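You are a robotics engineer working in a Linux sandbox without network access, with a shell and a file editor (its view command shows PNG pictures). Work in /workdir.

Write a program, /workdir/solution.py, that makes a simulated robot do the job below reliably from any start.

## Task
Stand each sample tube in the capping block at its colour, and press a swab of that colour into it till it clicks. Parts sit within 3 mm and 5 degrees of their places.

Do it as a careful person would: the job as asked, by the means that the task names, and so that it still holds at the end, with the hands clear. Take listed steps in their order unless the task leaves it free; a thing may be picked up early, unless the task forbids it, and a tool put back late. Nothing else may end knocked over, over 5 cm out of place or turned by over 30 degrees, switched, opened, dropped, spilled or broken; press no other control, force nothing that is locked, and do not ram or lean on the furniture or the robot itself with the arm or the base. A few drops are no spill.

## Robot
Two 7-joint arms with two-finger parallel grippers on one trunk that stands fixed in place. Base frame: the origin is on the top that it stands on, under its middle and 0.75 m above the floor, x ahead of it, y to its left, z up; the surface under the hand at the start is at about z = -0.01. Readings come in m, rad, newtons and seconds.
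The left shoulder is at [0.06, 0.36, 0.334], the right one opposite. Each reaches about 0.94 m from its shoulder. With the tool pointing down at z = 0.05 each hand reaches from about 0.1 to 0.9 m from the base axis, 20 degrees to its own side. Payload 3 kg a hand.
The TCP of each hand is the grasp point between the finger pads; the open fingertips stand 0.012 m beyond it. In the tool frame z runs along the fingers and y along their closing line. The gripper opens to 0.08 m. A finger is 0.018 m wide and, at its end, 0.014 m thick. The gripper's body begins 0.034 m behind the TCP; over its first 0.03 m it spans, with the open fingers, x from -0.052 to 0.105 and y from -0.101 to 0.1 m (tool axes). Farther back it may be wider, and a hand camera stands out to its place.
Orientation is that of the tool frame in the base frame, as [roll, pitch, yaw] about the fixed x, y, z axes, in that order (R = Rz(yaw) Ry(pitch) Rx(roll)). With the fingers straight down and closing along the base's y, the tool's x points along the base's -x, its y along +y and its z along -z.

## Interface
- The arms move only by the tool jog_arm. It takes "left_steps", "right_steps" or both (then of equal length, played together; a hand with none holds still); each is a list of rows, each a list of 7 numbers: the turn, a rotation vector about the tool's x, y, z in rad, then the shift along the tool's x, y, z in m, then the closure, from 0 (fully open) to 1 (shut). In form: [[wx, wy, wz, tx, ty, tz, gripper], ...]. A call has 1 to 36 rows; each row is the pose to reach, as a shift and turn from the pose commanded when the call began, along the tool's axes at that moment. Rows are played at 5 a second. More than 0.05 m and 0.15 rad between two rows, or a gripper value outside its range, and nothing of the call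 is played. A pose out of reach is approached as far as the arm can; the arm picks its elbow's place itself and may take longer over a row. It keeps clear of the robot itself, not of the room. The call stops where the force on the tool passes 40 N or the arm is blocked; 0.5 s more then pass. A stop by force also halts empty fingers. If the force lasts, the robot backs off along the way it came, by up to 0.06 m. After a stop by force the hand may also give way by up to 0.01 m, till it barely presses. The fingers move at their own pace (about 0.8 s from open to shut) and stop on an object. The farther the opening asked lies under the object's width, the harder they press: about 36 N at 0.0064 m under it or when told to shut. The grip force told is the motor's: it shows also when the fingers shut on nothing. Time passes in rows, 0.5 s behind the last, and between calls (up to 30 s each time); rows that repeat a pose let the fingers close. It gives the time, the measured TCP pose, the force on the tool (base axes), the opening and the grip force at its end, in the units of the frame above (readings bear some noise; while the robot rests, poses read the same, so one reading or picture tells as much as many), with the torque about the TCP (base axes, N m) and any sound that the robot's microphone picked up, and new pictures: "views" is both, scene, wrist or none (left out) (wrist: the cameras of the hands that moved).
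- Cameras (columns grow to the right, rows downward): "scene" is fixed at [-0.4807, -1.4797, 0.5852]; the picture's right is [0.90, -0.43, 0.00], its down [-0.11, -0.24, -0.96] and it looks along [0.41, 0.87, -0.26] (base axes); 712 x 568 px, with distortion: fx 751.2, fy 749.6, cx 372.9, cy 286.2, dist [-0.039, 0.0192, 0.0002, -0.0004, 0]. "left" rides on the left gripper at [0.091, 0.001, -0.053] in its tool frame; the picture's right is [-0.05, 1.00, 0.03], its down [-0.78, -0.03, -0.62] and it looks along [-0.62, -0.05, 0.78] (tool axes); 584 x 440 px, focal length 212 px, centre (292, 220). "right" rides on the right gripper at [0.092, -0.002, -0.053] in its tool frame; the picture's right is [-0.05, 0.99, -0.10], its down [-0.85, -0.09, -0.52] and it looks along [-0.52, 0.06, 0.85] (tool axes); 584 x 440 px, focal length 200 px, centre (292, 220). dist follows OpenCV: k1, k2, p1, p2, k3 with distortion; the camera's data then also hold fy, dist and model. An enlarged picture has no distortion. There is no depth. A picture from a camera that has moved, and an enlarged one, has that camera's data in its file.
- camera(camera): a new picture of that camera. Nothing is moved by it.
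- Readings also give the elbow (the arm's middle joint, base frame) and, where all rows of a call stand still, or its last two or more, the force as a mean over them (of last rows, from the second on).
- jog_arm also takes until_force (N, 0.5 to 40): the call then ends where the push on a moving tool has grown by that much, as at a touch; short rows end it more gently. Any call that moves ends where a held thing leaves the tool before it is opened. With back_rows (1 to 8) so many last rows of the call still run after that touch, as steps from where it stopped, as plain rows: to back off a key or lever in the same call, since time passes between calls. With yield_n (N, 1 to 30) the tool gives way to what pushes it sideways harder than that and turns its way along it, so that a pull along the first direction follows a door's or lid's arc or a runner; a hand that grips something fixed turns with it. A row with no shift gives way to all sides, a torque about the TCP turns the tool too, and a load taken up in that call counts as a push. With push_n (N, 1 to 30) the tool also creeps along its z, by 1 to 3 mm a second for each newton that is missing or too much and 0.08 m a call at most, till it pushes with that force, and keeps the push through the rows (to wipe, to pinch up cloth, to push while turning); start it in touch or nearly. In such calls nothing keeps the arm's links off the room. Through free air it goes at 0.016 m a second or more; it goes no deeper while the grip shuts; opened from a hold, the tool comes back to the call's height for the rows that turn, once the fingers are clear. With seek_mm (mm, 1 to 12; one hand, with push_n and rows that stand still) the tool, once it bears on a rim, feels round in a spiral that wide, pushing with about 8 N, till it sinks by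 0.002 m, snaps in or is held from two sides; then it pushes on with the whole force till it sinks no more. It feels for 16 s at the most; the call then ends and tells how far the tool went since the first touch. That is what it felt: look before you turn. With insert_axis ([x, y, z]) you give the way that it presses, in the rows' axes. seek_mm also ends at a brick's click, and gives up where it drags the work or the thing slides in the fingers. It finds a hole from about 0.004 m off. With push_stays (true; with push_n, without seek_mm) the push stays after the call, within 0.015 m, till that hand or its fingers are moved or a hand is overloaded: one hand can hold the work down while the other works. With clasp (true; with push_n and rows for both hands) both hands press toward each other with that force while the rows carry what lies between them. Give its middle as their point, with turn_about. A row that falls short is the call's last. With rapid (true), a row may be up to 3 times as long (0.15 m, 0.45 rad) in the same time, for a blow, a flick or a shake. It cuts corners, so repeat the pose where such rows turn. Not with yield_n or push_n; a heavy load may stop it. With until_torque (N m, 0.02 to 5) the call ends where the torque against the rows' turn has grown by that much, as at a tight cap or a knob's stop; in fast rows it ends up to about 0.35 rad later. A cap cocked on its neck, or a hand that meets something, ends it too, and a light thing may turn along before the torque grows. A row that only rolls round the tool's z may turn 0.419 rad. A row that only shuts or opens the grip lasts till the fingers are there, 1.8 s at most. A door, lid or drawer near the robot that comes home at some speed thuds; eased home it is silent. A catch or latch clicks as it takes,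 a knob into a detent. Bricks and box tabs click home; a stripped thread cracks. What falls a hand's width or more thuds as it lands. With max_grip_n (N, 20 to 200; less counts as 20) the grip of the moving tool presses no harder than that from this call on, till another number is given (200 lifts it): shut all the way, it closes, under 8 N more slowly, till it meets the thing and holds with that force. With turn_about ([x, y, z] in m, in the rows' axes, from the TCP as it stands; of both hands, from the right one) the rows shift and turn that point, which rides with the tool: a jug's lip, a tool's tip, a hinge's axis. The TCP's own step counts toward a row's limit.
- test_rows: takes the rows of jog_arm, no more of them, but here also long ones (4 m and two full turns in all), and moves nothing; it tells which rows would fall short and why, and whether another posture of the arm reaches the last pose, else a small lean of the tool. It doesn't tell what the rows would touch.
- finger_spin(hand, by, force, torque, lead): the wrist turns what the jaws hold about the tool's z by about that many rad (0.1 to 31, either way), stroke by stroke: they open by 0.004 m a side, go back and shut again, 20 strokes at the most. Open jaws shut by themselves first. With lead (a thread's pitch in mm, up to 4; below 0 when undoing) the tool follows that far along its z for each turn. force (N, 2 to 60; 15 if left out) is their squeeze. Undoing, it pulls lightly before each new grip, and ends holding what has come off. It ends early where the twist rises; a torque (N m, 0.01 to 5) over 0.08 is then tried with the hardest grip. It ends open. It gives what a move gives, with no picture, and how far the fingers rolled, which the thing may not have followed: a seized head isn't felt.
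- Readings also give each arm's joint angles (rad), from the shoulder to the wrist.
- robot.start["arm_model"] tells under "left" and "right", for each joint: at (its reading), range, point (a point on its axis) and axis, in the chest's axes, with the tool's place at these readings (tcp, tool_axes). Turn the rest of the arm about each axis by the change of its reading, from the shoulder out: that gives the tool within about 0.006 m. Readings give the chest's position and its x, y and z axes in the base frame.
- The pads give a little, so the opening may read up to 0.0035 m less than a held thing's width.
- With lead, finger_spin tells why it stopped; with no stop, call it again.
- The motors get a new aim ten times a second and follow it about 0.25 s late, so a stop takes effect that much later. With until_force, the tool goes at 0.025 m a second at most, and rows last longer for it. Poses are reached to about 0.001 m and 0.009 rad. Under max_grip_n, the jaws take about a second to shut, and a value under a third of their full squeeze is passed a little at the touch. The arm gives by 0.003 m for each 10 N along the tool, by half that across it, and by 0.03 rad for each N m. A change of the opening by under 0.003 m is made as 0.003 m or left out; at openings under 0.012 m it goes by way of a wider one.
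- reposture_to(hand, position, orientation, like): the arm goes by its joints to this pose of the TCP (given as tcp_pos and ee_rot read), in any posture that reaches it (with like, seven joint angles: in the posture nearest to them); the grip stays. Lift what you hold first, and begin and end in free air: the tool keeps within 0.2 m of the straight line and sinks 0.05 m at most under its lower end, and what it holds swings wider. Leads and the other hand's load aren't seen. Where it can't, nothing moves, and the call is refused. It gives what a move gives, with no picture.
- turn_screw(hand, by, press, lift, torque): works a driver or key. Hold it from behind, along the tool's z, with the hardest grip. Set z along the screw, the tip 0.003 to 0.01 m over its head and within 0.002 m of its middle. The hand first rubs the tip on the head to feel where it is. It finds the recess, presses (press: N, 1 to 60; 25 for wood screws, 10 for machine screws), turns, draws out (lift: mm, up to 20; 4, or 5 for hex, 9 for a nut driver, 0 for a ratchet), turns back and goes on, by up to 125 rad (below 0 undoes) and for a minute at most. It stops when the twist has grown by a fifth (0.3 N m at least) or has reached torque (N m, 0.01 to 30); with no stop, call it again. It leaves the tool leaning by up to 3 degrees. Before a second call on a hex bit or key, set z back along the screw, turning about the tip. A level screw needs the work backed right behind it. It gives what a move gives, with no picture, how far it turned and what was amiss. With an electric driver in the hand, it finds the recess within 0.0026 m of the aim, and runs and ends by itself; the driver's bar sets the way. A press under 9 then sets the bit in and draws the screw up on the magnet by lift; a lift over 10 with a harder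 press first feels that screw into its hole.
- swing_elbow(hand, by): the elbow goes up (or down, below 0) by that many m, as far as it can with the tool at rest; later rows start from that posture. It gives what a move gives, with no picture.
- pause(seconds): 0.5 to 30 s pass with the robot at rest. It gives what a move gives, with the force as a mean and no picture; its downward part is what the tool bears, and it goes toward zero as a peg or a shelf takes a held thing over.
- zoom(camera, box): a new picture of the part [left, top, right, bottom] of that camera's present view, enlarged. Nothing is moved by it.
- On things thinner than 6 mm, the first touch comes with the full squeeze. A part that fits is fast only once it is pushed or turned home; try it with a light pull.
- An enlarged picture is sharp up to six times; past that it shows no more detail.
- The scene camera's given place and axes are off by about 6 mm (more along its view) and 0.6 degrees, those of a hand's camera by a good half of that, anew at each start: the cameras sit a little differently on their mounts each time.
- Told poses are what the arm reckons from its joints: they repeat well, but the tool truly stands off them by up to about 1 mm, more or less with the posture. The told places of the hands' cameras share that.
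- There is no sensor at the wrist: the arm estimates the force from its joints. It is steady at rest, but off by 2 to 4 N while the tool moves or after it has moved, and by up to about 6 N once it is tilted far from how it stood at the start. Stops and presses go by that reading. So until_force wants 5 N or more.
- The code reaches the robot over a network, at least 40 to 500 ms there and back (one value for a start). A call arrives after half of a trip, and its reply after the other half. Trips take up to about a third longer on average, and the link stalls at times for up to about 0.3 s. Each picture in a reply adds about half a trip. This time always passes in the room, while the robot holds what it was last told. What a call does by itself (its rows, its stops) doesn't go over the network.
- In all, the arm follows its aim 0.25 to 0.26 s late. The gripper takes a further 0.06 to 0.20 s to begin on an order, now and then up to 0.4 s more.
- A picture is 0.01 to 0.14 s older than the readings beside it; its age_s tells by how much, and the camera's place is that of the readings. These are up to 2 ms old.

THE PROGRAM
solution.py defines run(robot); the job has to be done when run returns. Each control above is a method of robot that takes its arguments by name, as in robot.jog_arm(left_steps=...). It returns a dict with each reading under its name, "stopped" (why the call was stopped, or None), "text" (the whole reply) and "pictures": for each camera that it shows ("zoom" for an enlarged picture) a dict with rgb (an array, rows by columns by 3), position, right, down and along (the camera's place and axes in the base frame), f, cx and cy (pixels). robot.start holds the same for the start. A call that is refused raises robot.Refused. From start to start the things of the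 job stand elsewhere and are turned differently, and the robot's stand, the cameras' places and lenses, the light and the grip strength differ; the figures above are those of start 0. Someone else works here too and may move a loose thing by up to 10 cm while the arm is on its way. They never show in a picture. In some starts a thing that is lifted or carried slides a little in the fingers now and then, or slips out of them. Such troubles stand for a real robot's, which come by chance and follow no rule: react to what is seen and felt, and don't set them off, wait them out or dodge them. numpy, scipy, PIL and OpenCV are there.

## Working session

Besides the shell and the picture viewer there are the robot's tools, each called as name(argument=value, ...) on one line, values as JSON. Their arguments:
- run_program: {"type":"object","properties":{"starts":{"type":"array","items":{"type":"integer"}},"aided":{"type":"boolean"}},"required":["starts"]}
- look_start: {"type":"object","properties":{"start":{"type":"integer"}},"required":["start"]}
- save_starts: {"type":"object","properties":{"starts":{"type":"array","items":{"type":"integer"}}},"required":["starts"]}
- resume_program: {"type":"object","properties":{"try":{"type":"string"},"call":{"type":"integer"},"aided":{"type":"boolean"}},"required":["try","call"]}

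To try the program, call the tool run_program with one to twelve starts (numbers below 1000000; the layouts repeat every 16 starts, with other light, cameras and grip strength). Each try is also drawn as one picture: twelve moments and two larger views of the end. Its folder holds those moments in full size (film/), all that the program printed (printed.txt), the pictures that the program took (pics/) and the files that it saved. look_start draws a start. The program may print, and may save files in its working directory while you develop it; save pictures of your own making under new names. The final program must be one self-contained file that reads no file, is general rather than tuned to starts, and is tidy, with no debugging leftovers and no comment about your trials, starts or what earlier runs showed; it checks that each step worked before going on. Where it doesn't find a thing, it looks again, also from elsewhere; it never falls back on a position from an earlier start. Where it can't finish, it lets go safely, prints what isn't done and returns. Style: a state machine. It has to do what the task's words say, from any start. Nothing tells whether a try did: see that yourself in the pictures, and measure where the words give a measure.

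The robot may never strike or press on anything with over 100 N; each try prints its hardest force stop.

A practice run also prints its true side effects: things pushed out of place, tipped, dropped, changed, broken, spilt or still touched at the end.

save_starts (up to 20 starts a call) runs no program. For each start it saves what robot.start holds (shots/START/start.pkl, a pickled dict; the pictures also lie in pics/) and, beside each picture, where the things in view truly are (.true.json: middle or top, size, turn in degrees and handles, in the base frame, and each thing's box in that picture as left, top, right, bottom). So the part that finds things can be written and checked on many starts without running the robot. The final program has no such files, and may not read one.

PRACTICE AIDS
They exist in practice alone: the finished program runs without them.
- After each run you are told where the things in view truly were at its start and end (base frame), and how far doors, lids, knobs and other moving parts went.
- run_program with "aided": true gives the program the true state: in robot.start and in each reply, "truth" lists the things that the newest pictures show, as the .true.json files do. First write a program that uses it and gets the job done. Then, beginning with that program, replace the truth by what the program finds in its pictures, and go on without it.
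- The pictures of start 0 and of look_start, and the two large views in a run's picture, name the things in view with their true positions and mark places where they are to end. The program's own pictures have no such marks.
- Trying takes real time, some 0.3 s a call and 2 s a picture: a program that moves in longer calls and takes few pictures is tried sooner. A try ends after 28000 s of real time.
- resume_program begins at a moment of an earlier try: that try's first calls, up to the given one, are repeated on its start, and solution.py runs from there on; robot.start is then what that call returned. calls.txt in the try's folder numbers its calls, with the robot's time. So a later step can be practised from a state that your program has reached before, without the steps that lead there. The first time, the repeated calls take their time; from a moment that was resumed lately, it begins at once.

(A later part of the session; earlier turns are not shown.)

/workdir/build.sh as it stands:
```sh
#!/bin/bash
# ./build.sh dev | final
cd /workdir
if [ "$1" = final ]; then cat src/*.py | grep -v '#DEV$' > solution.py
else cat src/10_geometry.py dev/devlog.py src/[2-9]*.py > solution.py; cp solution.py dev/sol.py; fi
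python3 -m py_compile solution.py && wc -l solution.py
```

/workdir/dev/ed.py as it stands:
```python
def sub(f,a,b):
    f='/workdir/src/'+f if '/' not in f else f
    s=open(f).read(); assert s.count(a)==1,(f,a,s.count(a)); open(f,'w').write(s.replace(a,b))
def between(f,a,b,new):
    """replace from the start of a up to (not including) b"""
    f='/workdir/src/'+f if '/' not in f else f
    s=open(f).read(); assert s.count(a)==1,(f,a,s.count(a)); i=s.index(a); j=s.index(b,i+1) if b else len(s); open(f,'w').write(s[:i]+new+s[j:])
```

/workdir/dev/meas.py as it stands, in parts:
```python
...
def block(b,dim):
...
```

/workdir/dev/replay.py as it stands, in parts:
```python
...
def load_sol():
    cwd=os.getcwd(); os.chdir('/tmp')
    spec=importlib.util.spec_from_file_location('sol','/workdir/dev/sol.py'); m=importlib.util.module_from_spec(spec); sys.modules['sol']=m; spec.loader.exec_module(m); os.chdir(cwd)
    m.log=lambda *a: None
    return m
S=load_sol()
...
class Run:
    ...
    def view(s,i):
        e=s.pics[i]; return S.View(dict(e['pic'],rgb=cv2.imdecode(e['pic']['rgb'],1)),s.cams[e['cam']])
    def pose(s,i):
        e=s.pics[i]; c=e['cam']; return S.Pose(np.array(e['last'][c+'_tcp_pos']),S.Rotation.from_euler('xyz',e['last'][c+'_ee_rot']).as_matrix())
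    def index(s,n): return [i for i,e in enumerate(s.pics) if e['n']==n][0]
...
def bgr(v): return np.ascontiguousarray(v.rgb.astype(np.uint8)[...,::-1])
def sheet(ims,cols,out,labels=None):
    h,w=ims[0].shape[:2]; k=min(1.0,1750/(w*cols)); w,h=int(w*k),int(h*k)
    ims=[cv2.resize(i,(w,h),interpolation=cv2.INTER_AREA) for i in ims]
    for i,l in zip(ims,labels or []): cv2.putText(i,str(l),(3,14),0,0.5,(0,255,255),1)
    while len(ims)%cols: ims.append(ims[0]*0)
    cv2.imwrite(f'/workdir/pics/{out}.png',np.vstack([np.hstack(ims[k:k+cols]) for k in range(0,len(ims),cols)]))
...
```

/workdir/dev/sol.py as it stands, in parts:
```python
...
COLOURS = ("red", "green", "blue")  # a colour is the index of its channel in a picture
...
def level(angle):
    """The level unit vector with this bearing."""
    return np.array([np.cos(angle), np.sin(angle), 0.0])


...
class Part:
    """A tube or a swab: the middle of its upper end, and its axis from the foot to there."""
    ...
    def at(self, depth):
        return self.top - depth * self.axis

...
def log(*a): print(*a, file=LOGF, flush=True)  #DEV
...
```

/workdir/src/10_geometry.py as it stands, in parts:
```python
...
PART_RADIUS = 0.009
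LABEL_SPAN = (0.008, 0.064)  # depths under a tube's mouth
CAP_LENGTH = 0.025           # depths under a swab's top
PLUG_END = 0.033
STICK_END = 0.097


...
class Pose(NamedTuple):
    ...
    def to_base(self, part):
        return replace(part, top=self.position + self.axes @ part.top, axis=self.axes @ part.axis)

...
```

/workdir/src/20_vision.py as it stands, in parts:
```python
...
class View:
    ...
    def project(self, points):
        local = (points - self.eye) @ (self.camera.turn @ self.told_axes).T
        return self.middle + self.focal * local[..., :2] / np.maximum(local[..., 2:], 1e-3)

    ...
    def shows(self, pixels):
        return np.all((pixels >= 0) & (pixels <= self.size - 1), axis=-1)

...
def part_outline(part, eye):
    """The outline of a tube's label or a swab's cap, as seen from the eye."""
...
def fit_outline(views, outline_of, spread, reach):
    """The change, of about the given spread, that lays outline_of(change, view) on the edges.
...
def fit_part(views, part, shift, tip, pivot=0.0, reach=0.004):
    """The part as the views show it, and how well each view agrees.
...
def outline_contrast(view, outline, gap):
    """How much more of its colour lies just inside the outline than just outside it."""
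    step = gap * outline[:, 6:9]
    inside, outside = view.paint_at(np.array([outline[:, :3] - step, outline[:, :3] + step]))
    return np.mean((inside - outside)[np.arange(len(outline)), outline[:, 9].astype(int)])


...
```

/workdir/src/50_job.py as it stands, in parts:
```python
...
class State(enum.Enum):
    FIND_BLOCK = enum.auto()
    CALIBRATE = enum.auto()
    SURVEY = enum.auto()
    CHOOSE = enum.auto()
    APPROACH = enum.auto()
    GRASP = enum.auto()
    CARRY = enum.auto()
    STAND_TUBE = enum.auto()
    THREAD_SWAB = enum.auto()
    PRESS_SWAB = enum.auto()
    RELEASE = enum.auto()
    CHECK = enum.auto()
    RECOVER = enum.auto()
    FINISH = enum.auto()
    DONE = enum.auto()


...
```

```bash
cd /workdir; cat > dev/last.py <<'E'
import sys; sys.path.insert(0,'/workdir/dev')
from replay import *
ims=[];lab=[]
for a in sys.argv[2:]:
    name,*ks=a.split(':'); r=Run(name)
    for k in ks or ['-1']:
        i=r.index(int(k[1:])) if k[0]=='#' else int(k)
        ims.append(bgr(r.view(i))); lab.append(f"{name} {i%len(r.pics)} #{r.pics[i]['n']} {r.pics[i]['state']}")
sheet(ims,int(sys.argv[1]),'r',lab)
E
sed -i 's|glob.glob(f./workdir/runs/{name}\*.)\[0\]|(glob.glob(f"/workdir/runs/{name}")+glob.glob(f"/workdir/runs/{name}*"))[0]|' dev/replay.py
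python3 dev/last.py 3 012_start3 012_start4 012_start6 012_start9 012_start14 012_start0; for s in 9 14; do tail -6 runs/012_start$s/log.txt | cut -c1-200; done; tail -12 runs/012_start0/log.txt | cut -c1-330; grep -h -A1 swing_elbow runs/012_start9/log.txt | cut -c1-330 | head -20
```

```text
  # 106 zoom {'camera': 'right', 'box': [163, 209, 435, 414]}
  held share 0.45
  held share 0.45
  held share 0.33
SETBACK GRASP the blue tube is not to be seen in the fingers
STATE RECOVER 14.6
  # 266 zoom {'camera': 'left', 'box': [106, 169, 424, 408]}
  held share 0.46
  held share 0.46
  held share 0.5
SETBACK GRASP the green swab is not to be seen in the fingers
STATE RECOVER 27.3
  # 134 jog_arm left 217.1 [0.23, -0.0769, 0.1698] q [0.808, 0.049, 0.389, 2.487, -0.035, 0.627, 0.175] F [0.4, 0.7, -0.1] w 0.0177 35.6 {} []
  # 135 jog_arm left 220.0 [0.2291, -0.077, 0.1186] q [0.82, 0.185, 0.363, 2.494, -0.141, 0.496, 0.253] F [-0.8, 0.0, 1.3] w 0.0177 35.6 {'until_force': 7.0} []
  # 136 zoom {'camera': 'left', 'box': [155, 161, 435, 371]}
  held share 0.83
held [  0.483    0.221  -13.7956] [ 0.0127 -0.0018 -0.9999] change [-0.3228 -0.2108 -0.3184] 0.15 ERR [0.3 0.6 1.4] tilt 0.4/1
aim [ 0.4144 -0.2258  0.0848]
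  # 137 jog_arm left 221.4 [0.2307, -0.0767, 0.1189] q [0.819, 0.185, 0.363, 2.494, -0.141, 0.496, 0.25] F [0.1, 0.3, 1.2] w 0.0177 35.7 {} []
  # 138 jog_arm left 222.3 [0.2295, -0.0762, 0.1187] q [0.815, 0.183, 0.367, 2.499, -0.129, 0.485, 0.241] F [-0.4, 0.5, 2.1] w 0.0177 35.9 {} []
  # 139 jog_arm left 225.0 [0.2298, -0.0771, 0.1072] q [0.824, 0.218, 0.354, 2.494, -0.162, 0.459, 0.265] F [-0.2, 0.2, -0.1] w 0.0177 35.9 {'until_force': 14.0} [('stopped in row 10 (left hand)', "the force on the tool changed by as much as was asked; the commanded pose now lies on the row's line, as far along as the tool got")
stand True 0.024846238563413295
SETBACK STAND_TUBE the green tube did not reach the bottom of its hole
STATE RECOVER 15.6
  # 14 swing_elbow left 23.9 [0.3154, 0.1401, 0.2003] q [0.696, -0.445, 0.073, 2.925, -0.271, 0.623, 1.475] F [-0.6, -1.3, -1.5] w 0.0301 0.1 {'hand': 'left', 'by': 0.1} [('left hand out of reach, approached as far as the arm can', 'row 1')]
  drift 0.014
--
  # 18 swing_elbow left 30.6 [0.2609, 0.1978, 0.2689] q [0.768, -0.592, -0.087, 2.759, -0.038, 1.367, 0.038] F [0.0, -1.5, -4.1] w 0.0301 0.1 {'hand': 'left', 'by': 0.1} [('left hand out of reach, approached as far as the arm can', 'row 1')]
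  drift 0.016
--
  # 22 swing_elbow left 37.5 [0.3139, 0.1503, 0.2154] q [0.843, -0.522, -0.222, 2.923, -0.002, 0.7, -1.274] F [-0.5, -1.9, 0.9] w 0.0301 0.1 {'hand': 'left', 'by': 0.1} [('left hand out of reach, approached as far as the arm can', 'row 1')]
  drift 0.037
--
  # 24 swing_elbow left 41.2 [0.2893, 0.1692, 0.1899] q [0.904, -0.492, -0.403, 2.944, 0.199, 0.789, -2.086] F [1.5, -2.5, -1.3] w 0.0301 0.1 {'hand': 'left', 'by': 0.1} [('left hand out of reach, approached as far as the arm can', 'row 1')]
  drift 0.064
--
  # 39 swing_elbow right 74.0 [0.2557, 0.1946, 0.2706] q [1.171, 0.426, 0.072, 1.595, -0.023, 1.518, 0.021] F [0.8, 1.1, 2.2] w 0.0299 0.1 {'hand': 'right', 'by': 0.1} [('right hand out of reach, approached as far as the arm can', 'row 1')]
  drift 0.007
--
  # 69 swing_elbow right 128.2 [0.0836, -0.0581, 0.3597] q [1.105, -0.51, 0.333, 2.433, 0.113, 1.649, -0.141] F [1.9, 0.8, 0.5] w 0.0299 0.1 {'hand': 'right', 'by': 0.1} [('right hand out of reach, approached as far as the arm can', 'row 1')]
  drift 0.057
```

View /workdir/pics/r.png

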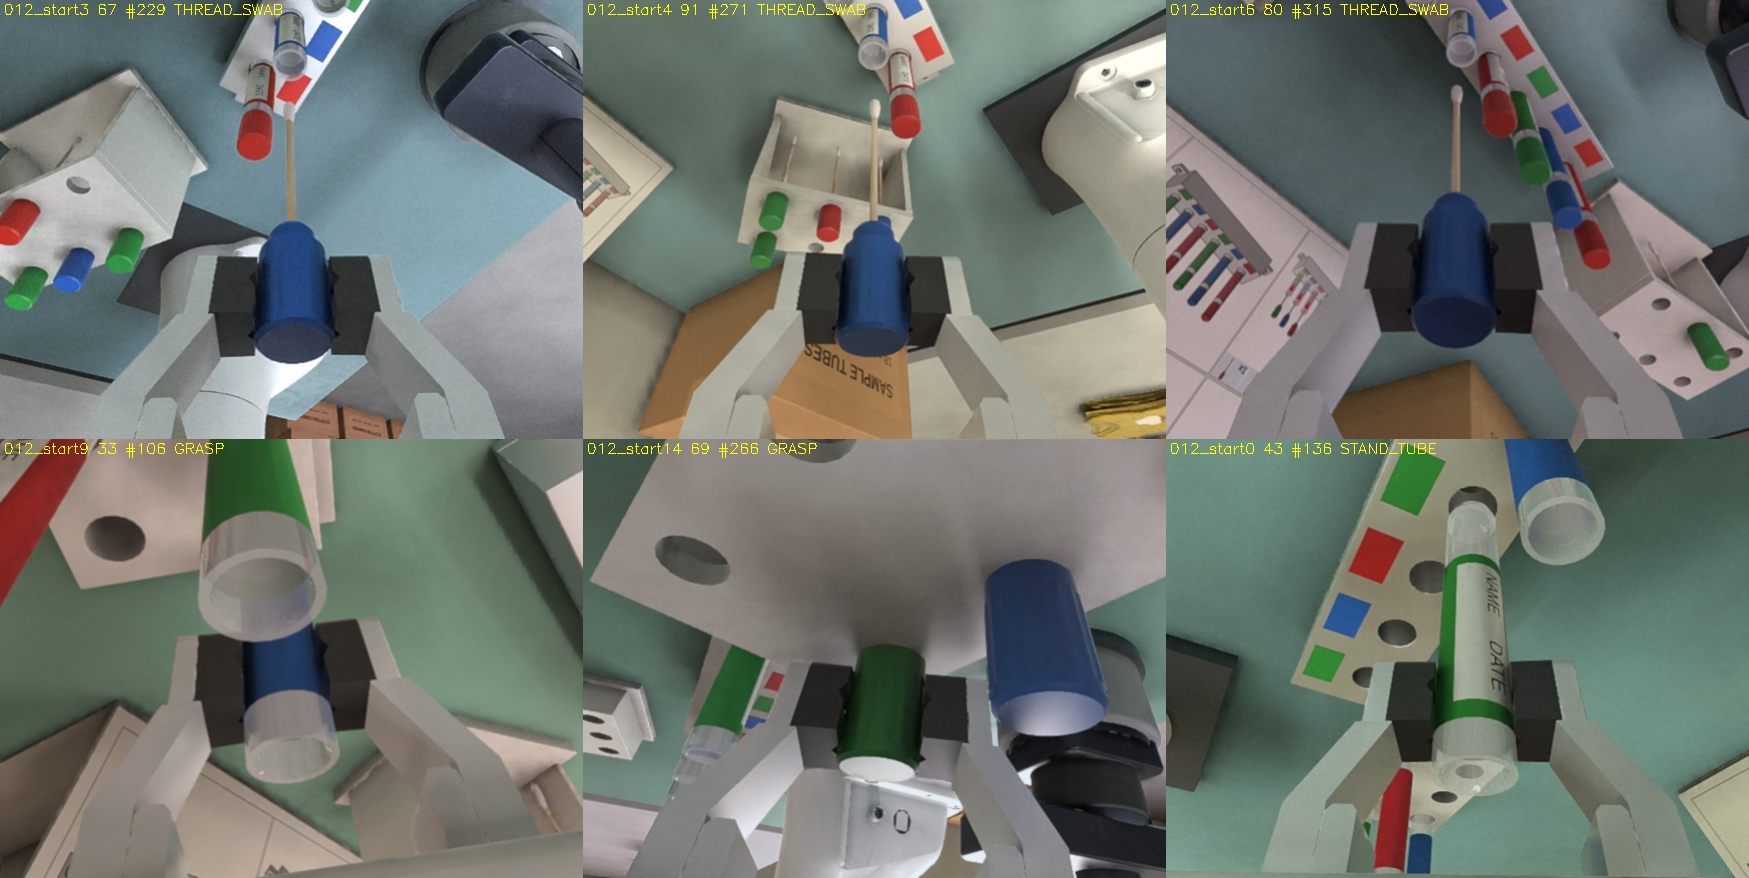

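```bash
cd /workdir && tail -3 runs/012_start0/calls.txt | cut -c1-200; cat > solution.py <<'E'
import numpy as np
def run(robot):
    def show(r): print(r["clock"], r["left_tcp_pos"], r["left_force"], r["left_ft_torque"], [(k,v) for k,v in r.items() if k not in ("text","pictures","truth") and not k.startswith(("left_","right_","chest","head","clock","right j","left j","arm_model"))])
    show(robot.start)
    show(robot.jog_arm(left_steps=[[0,0,0,0,0,0,1]]*2, push_n=12, seek_mm=3, insert_axis=[0,0,1]))
    show(robot.jog_arm(left_steps=[[0,0,0,0,0,0.002*k,1] for k in range(1,18)], until_force=12))
    show(robot.jog_arm(left_steps=[[0,0,0,0,0,0,1]]*2, push_n=12, seek_mm=3, insert_axis=[0,0,1]))
E
```

```text
137 221.4 s jog_arm
138 222.3 s jog_arm
139 225.0 s jog_arm
```

resume_program(try="012_start0", call=139)

```text
start 0: the program ran to its end; ended at 263 s after 3 calls; force stops 0; side effects: sample tube is still touched; picture: runs/013_start0/film.png
truly, at the start (base frame, m): red sample tube middle [0.335, -0.315, 0.046], turned 54.0 degrees; blue sample tube middle [0.333, -0.271, 0.046], turned 4.0 degrees; green sample tube middle [0.283, -0.317, 0.046], turned -173.0 degrees; red sample tube middle [0.281, -0.273, 0.046], turned 66.0 degrees; blue sample tube middle [0.336, -0.359, 0.046], turned -13.0 degrees; green sample tube middle [0.284, -0.361, 0.046], turned -88.0 degrees; red capped swab middle [0.125, 0.171, 0.062], turned -128.0 degrees; blue capped swab middle [0.192, 0.155, 0.062], turned -128.0 degrees; green capped swab middle [0.105, 0.21, 0.062], turned 116.0 degrees; red capped swab middle [0.171, 0.195, 0.062], turned -152.0 degrees; blue capped swab middle [0.145, 0.132, 0.062], turned 82.0 degrees; green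 capped swab middle [0.151, 0.234, 0.062], turned 57.0 degrees; leaflet middle [0.622, -0.048, 0.123], turned -90.0 degrees; taped carton of sample tubes middle [0.616, 0.389, 0.07], turned -92.0 degrees; white tube holder middle [0.309, -0.316, 0.004], turned -88.0 degrees
truly, at the end (base frame, m): red sample tube middle [0.281, -0.273, 0.046], turned 66.0 degrees; blue sample tube middle [0.336, -0.359, 0.046], turned -13.0 degrees; green sample tube middle [0.284, -0.361, 0.046], turned -88.0 degrees; red capped swab middle [0.125, 0.171, 0.062], turned -128.0 degrees; blue capped swab middle [0.192, 0.155, 0.062], turned -128.0 degrees; green capped swab middle [0.105, 0.21, 0.062], turned 116.0 degrees; red capped swab middle [0.171, 0.195, 0.062], turned -152.0 degrees; blue capped swab middle [0.145, 0.132, 0.062], turned 82.0 degrees; green capped swab middle [0.151, 0.234, 0.062], turned 57.0 degrees; white tube holder middle [0.309, -0.316, 0.004], turned -88.0 degrees; white swab holder middle [0.148, 0.183, 0.041], turned -63.0 degrees; leaflet middle [0.622, -0.048, 0.123], turned -90.0 degrees
225.0 [0.2297, -0.0771, 0.1071] [-0.2, 0.2, -0.1] [0.11, -0.05, -0.08] [('stopped', "stopped in row 10 (left hand): the force on the tool changed by as much as was asked; the commanded pose now lies on the row's line, as far along as the tool got"), ('stopped in row 10 (left hand)', "the force on the tool changed by as much as was asked; the commanded pose now lies on the row's line, as far along as the tool got")]
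243.9 [0.2285, -0.0746, 0.0822] [1.5, -4.0, 8.4] [-0.13, -0.02, -0.09] [('stopped', None), ('the left tool went since the first touch', [-0.0012, 0.0026, -0.0011])]
245.4 [0.2284, -0.0742, 0.0824] [0.4, -2.5, 2.1] [-0.16, -0.17, -0.18] [('stopped', "stopped in row 4 (left hand): the force on the tool changed by as much as was asked; the commanded pose now lies on the row's line, as far along as the tool got"), ('stopped in row 4 (left hand)', "the force on the tool changed by as much as was asked; the commanded pose now lies on the row's line, as far along as the tool got")]
262.7 [0.232, -0.0759, 0.0818] [-3.2, 3.4, 9.7] [-0.01, 0.11, -0.17] [('stopped', None), ('the left tool went since the first touch', [0.0036, -0.0018, -0.0006])]
```

```bash
cd /workdir && cat > dev/stats.py <<'E'
import sys,re,glob,numpy as np
np.set_printoptions(precision=2,suppress=True,linewidth=200)
def vec(s): return np.array(s.split(),float)
for d in sorted(glob.glob(f'/workdir/runs/{sys.argv[1]}*')):
    T=open(d+'/log.txt').read(); print('==',d.split('/')[-1])
    for m in re.finditer(r'^held \[(.*?)\] \[(.*?)\] change \[(.*?)\] ([\d.]+)(.*)',T,re.M):
        if np.linalg.norm(vec(m[3]))>2 or float(m[4])>1.5: print('  slide',m[0][:170], re.findall(r'STATE (\w+)',T[:m.start()])[-1], re.findall(r'# (\d+)',T[:m.start()])[-1])
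    for tag in ('loose','approach','held','tube','check'):
        e=[vec(m[1]) for m in re.finditer(rf'^{tag} .*ERR \[(.*?)\]',T,re.M)]
        if e: e=np.array(e); print('  ',tag,len(e),'mean',e.mean(0),'max',abs(e).max(0),end=';')
    print()
    for tag in ('held share','upright','press'): print('  ',tag,' '.join(m[1][:6] for m in re.finditer(rf'^ *{tag} ([-\d.]+)',T,re.M)))
E
python3 dev/stats.py 012
```

```text
== 012_start0
   loose 12 mean [ 0.8  -0.61  0.67] max [1.7 1.3 2.1];   approach 3 mean [ 0.17 -0.47  1.27] max [0.7 0.7 1.4];   held 9 mean [ 0.44 -0.2   1.06] max [0.9 0.7 1.7];   check 2 mean [ 0.55 -0.4   0.35] max [0.9 0.6 0.4];
   held share 0.93 0.9 0.88 0.88 0.81 0.79 0.88 0.79 0.83
   upright 0.93 0.9 0.88 0.83 0.81
   press 
== 012_start14
   loose 12 mean [ 0.17 -0.1   0.78] max [0.8 1.1 1.7];   approach 9 mean [-0.24 -0.63  0.78] max [0.8 1.5 1.5];   held 24 mean [ 0.12 -0.76  0.55] max [1.3 1.7 1.3];   tube 4 mean [ 0.7  -0.23  0.2 ] max [0.9 0.3 0.2];   check 8 mean [ 0.3  -0.65  0.28] max [0.7 1.7 1. ];
   held share 0.64 0.9 0.9 0.81 0.83 0.79 0.57 0.81 0.81 0.88 0.88 0.86 0.88 0.83 0.81 0.86 0.83 0.83 0.7 0.66 0.58 0.68 0.76 0.54 0.46 0.46 0.5
   upright 0.95 0.93 0.83 0.83 0.83 0.81 0.86 0.83 0.83 0.81 0.83 0.83 0.8 0.76 0.76 0.88 0.66 0.76 0.79 0.94 0.58
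   press 0.0003 0.0005
== 012_start3
  slide held [ 0.264  -0.0329  2.8621] [ 0.1502  0.0008 -0.9886] change [-2.0921 -0.2294 15.247 ] 0.25 ERR [-0.1 -0.4  0.8] tilt 0.6/0 STAND_TUBE 95
   loose 12 mean [0.5  0.05 1.51] max [1.1 1.3 2.9];   approach 8 mean [0.43 0.03 1.18] max [0.9 0.2 1.3];   held 23 mean [0.24 0.12 0.77] max [0.9 0.6 1.6];   tube 2 mean [-0.15 -0.45  1.  ] max [0.2 0.6 1. ];   check 7 mean [ 0.49 -0.11  0.86] max [1.  0.8 1.1];
   held share 0.9 0.14 0.81 0.86 0.9 0.9 0.88 0.86 0.88 0.86 0.74 0.95 0.93 0.93 0.88 0.95 0.9 0.9 0.88 0.88 0.76 0.72 0.8 0.74
   upright 0.9 0.86 0.9 0.93 0.83 0.83 0.9 0.93 0.95 0.9 0.9 0.9 0.82 0.6 0.79 0.82 0.74 0.21
   press 0.0007
== 012_start4
   loose 12 mean [-0.25  0.61 -0.17] max [1.1 1.2 1.3];   approach 8 mean [-0.43  0.33 -0.51] max [1.5 0.9 1.2];   held 23 mean [-0.26  0.31 -0.47] max [1.  1.1 1.2];   tube 2 mean [-0.7  0.4 -0.3] max [0.8 0.5 0.3];   check 7 mean [-0.2   0.46 -0.26] max [0.6 1.  0.3];
   held share 0.86 0.81 0.86 0.81 0.81 0.76 0.88 0.83 0.86 0.93 0.88 0.9 0.86 0.88 0.9 0.83 0.83 0.86 0.88 0.78 0.76 0.74 0.7
   upright 0.86 0.83 0.79 0.79 0.83 0.86 0.88 0.86 0.9 0.9 0.83 0.83 0.84 0.57 0.79 0.9 0.72 0.29
   press -0.000
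== 012_start6
  slide held [ 0.4326  0.4728 -3.8444] [ 0.0252  0.003  -0.9997] change [-0.4614  0.1625  8.6736] 0.36 ERR [-0.2  0.3  1.2] tilt 1.6/0 STAND_TUBE 125
  slide held [-0.3181  0.1337  8.9351] [ 0.018   0.0031 -0.9998] change [-0.6215 -0.2061 20.7948] 0.49 ERR [-0.8  1.   1.1] tilt 0.9/0 STAND_TUBE 165
   loose 12 mean [0.31 0.1  1.41] max [0.6 2.  3. ];   approach 11 mean [-0.49  0.47  1.75] max [1.5 1.1 2.6];   held 32 mean [-0.34  0.45  1.35] max [1.3 1.1 1.8];   tube 8 mean [0.31 0.5  0.59] max [0.8 0.7 0.7];   check 10 mean [0.04 0.13 0.58] max [1.  0.6 0.7];
   held share 0.86 0.9 0.88 0.86 0.86 0.86 0.9 0.14 0.86 0.81 0.81 0.83 0.83 0.9 0.17 0.83 0.93 0.88 0.88 0.9 0.72 0.72 0.78 0.76 0.74 0.68 0.86 0.56 0.7 0.82 0.7 0.7 0.72 0.7
   upright 0.9 0.9 0.83 0.83 0.9 0.9 0.83 0.86 0.9 0.9 0.9 0.9 0.74 0.55 0.86 0.88 0.76 0.79 0.83 0.76 0.88 0.64 0.76 0.8 0.72 0.43 0.76 0.76 0.66 0.29
   press 0.0011 0.0009 0.0005 0.0003
== 012_start9
   loose 12 mean [-0.74  0.22 -0.17] max [1.3 0.7 0.7];   approach 2 mean [ 0.6  -0.35  0.05] max [0.9 0.5 0.4];   held 3 mean [1.1  0.17 0.5 ] max [1.3 0.3 0.8];   check 1 mean [1.1 0.2 0.5] max [1.1 0.2 0.5];
   held share 0.88 0.83 0.86 0.45 0.45 0.33
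   upright 0.86 0.83 0.4
   press 
```

```bash
cd /workdir && cat > dev/dims.py <<'E'
import sys; sys.path.insert(0,'/workdir/dev')
from replay import *
from dataclasses import replace
for name in sys.argv[1:]:
    r=Run(name); V=[(i,r.view(i)) for i,e in enumerate(r.pics) if e['state']=='SURVEY' and e['pic']['f']>400]
    T={}
    for i,_ in V:
        for t in r.pics[i]['truth']: T[tuple(t['centre'])]=t
    res={'tube':[],'swab':[]}
    for t in T.values():
        kind=S.TUBE if t['name'].endswith('sample tube') else S.SWAB if t['name'].endswith('capped swab') else None
        if not kind: continue
        top=np.array(t['centre'])+[0,0,kind.length/2]; dz=top[2]-(r.block.table+kind.racked_top); top[2]-=dz
        p=S.Part(kind,S.COLOURS.index(t['name'].split()[0]),top)
        vs=sorted([v for _,v in V if v.shows(v.project(top))],key=lambda v:-S.outline_contrast(v,S.part_outline(p,v.eye),0.002))[:3]
        def o(c,v):
            if kind is S.TUBE: S.LABEL_SPAN=(0.008+c[2],0.064+c[3]); q=replace(p,top=top+[c[0],c[1],0])
            else: S.CAP_LENGTH=0.025+c[3]; q=replace(p,top=top+c[:3])
            S.PART_RADIUS=0.009+c[4]
            return S.part_outline(q,v.eye)
        c,sh=S.fit_outline(vs,o,[0.003]*5,0.004); o(np.zeros(5),vs[0])
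        res[kind.name].append(np.r_[c[2:],dz]*1e3)
    print(name,{k:np.median(v,0).round(2) for k,v in res.items()})
E
python3 dev/dims.py 012_start0 012_start3 012_start4 012_start6 012_start9 012_start14 011_start7
```

```text
012_start0 {'tube': array([-1.85, -2.47,  0.23, -0.15]), 'swab': array([-0.1 , -0.24,  0.03, -0.15])}
012_start3 {'tube': array([-0.29, -0.6 ,  0.03, -0.82]), 'swab': array([ 1.17, -0.15,  0.04, -0.82])}
012_start4 {'tube': array([ 0.35, -0.28, -0.16,  0.4 ]), 'swab': array([ 1.14, -0.17,  0.07,  0.4 ])}
012_start6 {'tube': array([-2.33, -3.01, -0.04, -0.5 ]), 'swab': array([-0.39, -0.15,  0.04, -0.5 ])}
012_start9 {'tube': array([ 0.81,  0.23,  0.12, -0.36]), 'swab': array([-0.25,  0.18, -0.04, -0.36])}
012_start14 {'tube': array([-1.03, -1.45,  0.28, -0.16]), 'swab': array([ 0.1 , -0.16,  0.01, -0.16])}
011_start7 {'tube': array([-0.76, -1.44,  0.09, -0.66]), 'swab': array([ 0.8 ,  0.04, -0.01, -0.66])}
```

```bash
cd /workdir && cat > dev/dims2.py <<'E'
import sys; sys.path.insert(0,'/workdir/dev')
from replay import *
from dataclasses import replace
data=[]
for name in sys.argv[1:]:
    r=Run(name)
    for i,e in enumerate(r.pics):
        if e['state']!='APPROACH': continue
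        P=r.pose(i); t=min([t for t in e['truth'] if 'sample tube' in t['name'] or 'capped' in t['name']],key=lambda t:np.linalg.norm(np.array(t['centre'][:2])-P.position[:2]))
        if 'swab' in t['name']: continue
        data.append((r.view(i),P,S.Part(S.TUBE,S.COLOURS.index(t['name'].split()[0]),np.array(t['centre'])+[0,0,.05])))
for span in [(8,64),(7.5,62.8),(7,62),(7,62.5),(7.5,62.5),(8,63)]:
    S.LABEL_SPAN=tuple(np.array(span)/1e3); out=[];ims=[]
    for v,P,p in data:
        q,(sh,)=S.fit_part([v],p,(0.003,)*3,0.05,reach=0.003); h=S.level(P.heading)
        out.append([(q.top-p.top)@h*1e3,(q.top-p.top)[2]*1e3,np.degrees(q.axis@h),sh])
        im=cv2.resize(bgr(v),None,fx=2,fy=2); a=np.linspace(0,6.28,24)[:,None]
        for d in (0,*S.LABEL_SPAN):
            for u in v.project(q.at(d)+0.009*(np.cos(a)*[1,0,0]+np.sin(a)*[0,1,0])): cv2.circle(im,tuple(int(round(x*2+.5)) for x in u),1,(0,255,255),-1)
        c=(v.project(q.top)*2).astype(int); ims.append(im[max(c[1]-300,0):,max(c[0]-200,0):][:420,:400].copy())
    print(span,np.mean(out,0).round(2),np.std(out,0).round(2))
    if span==(7.5,62.8): sheet(ims[::8][:4],4,'r')
E
python3 dev/dims2.py 012_start0 012_start3 012_start4 012_start6 012_start14 011_start7
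```

```text
(8, 64) [-0.82  1.13 -0.47  0.88] [0.58 0.44 0.11 0.04]
(7.5, 62.8) [-0.49  0.26  0.03  0.88] [0.62 0.43 0.1  0.04]
(7, 62) [-0.39 -0.36  0.24  0.88] [0.63 0.43 0.11 0.04]
(7, 62.5) [-0.62 -0.09 -0.13  0.88] [0.6  0.42 0.1  0.04]
(7.5, 62.5) [-0.36  0.12  0.25  0.88] [0.63 0.41 0.11 0.04]
(8, 63) [-0.34  0.59  0.26  0.88] [0.61 0.41 0.11 0.04]
```

View /workdir/pics/r.png

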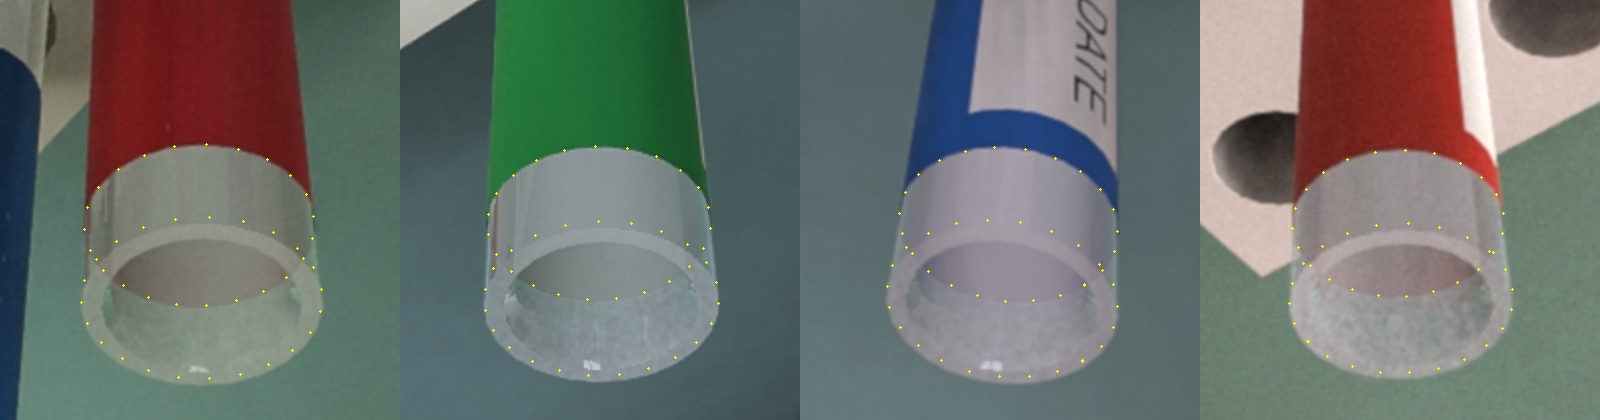

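```bash
cd /workdir
python3 - <<'E'
import sys; sys.path.insert(0,'dev')
from ed import *
sub('10_geometry.py','LABEL_SPAN = (0.008, 0.064)  #','LABEL_SPAN = (0.008, 0.0633)  #')
sub('10_geometry.py','''PLUG_END = 0.033
''','''PLUG_END = 0.033
PLUG_RADIUS = 0.0064
''')
E
./build.sh dev; cat > dev/sw.py <<'E'
import sys,re; sys.path.insert(0,'/workdir/dev')
from replay import *
ims=[]
for name,k in (('012_start3',0),('012_start6',1),('012_start14',2),('012_start14',3)):
    r=Run(name); i=[i for i,e in enumerate(r.pics) if e['state']=='THREAD_SWAB'][k]; v=r.view(i); P=r.pose(i)
    T=open(r.dir+'/log.txt').read(); m=re.search(r'^held \[(.*?)\] \[(.*?)\]',T[T.index(f"# {r.pics[i]['n']} zoom"):],re.M)
    q=P.to_base(S.Part(S.SWAB,0,np.array(m[1].split(),float)/1e3,np.array(m[2].split(),float)))
    im=cv2.resize(bgr(v),None,fx=3,fy=3,interpolation=cv2.INTER_CUBIC); a=np.linspace(0,6.28,20)[:,None]
    for d,rad in ((0,.0085),(.025,.009),(.031,.0064),(.033,.005),(.097,.0012),(.11,.0002)):
        for u in v.project(q.at(d)+rad*(np.cos(a)*[1,0,0]+np.sin(a)*[0,1,0])): cv2.circle(im,tuple(int(round(x*3+1)) for x in u),1,(0,255,255),-1)
    c=(v.project(q.top)*3).astype(int); im=np.pad(im,((300,300),(0,0),(0,0))); ims.append(im[c[1]+300-800:,c[0]-200:][:900,:400].copy())
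sheet(ims,4,'r')
E
python3 dev/sw.py
```

```text
1374 solution.py
```

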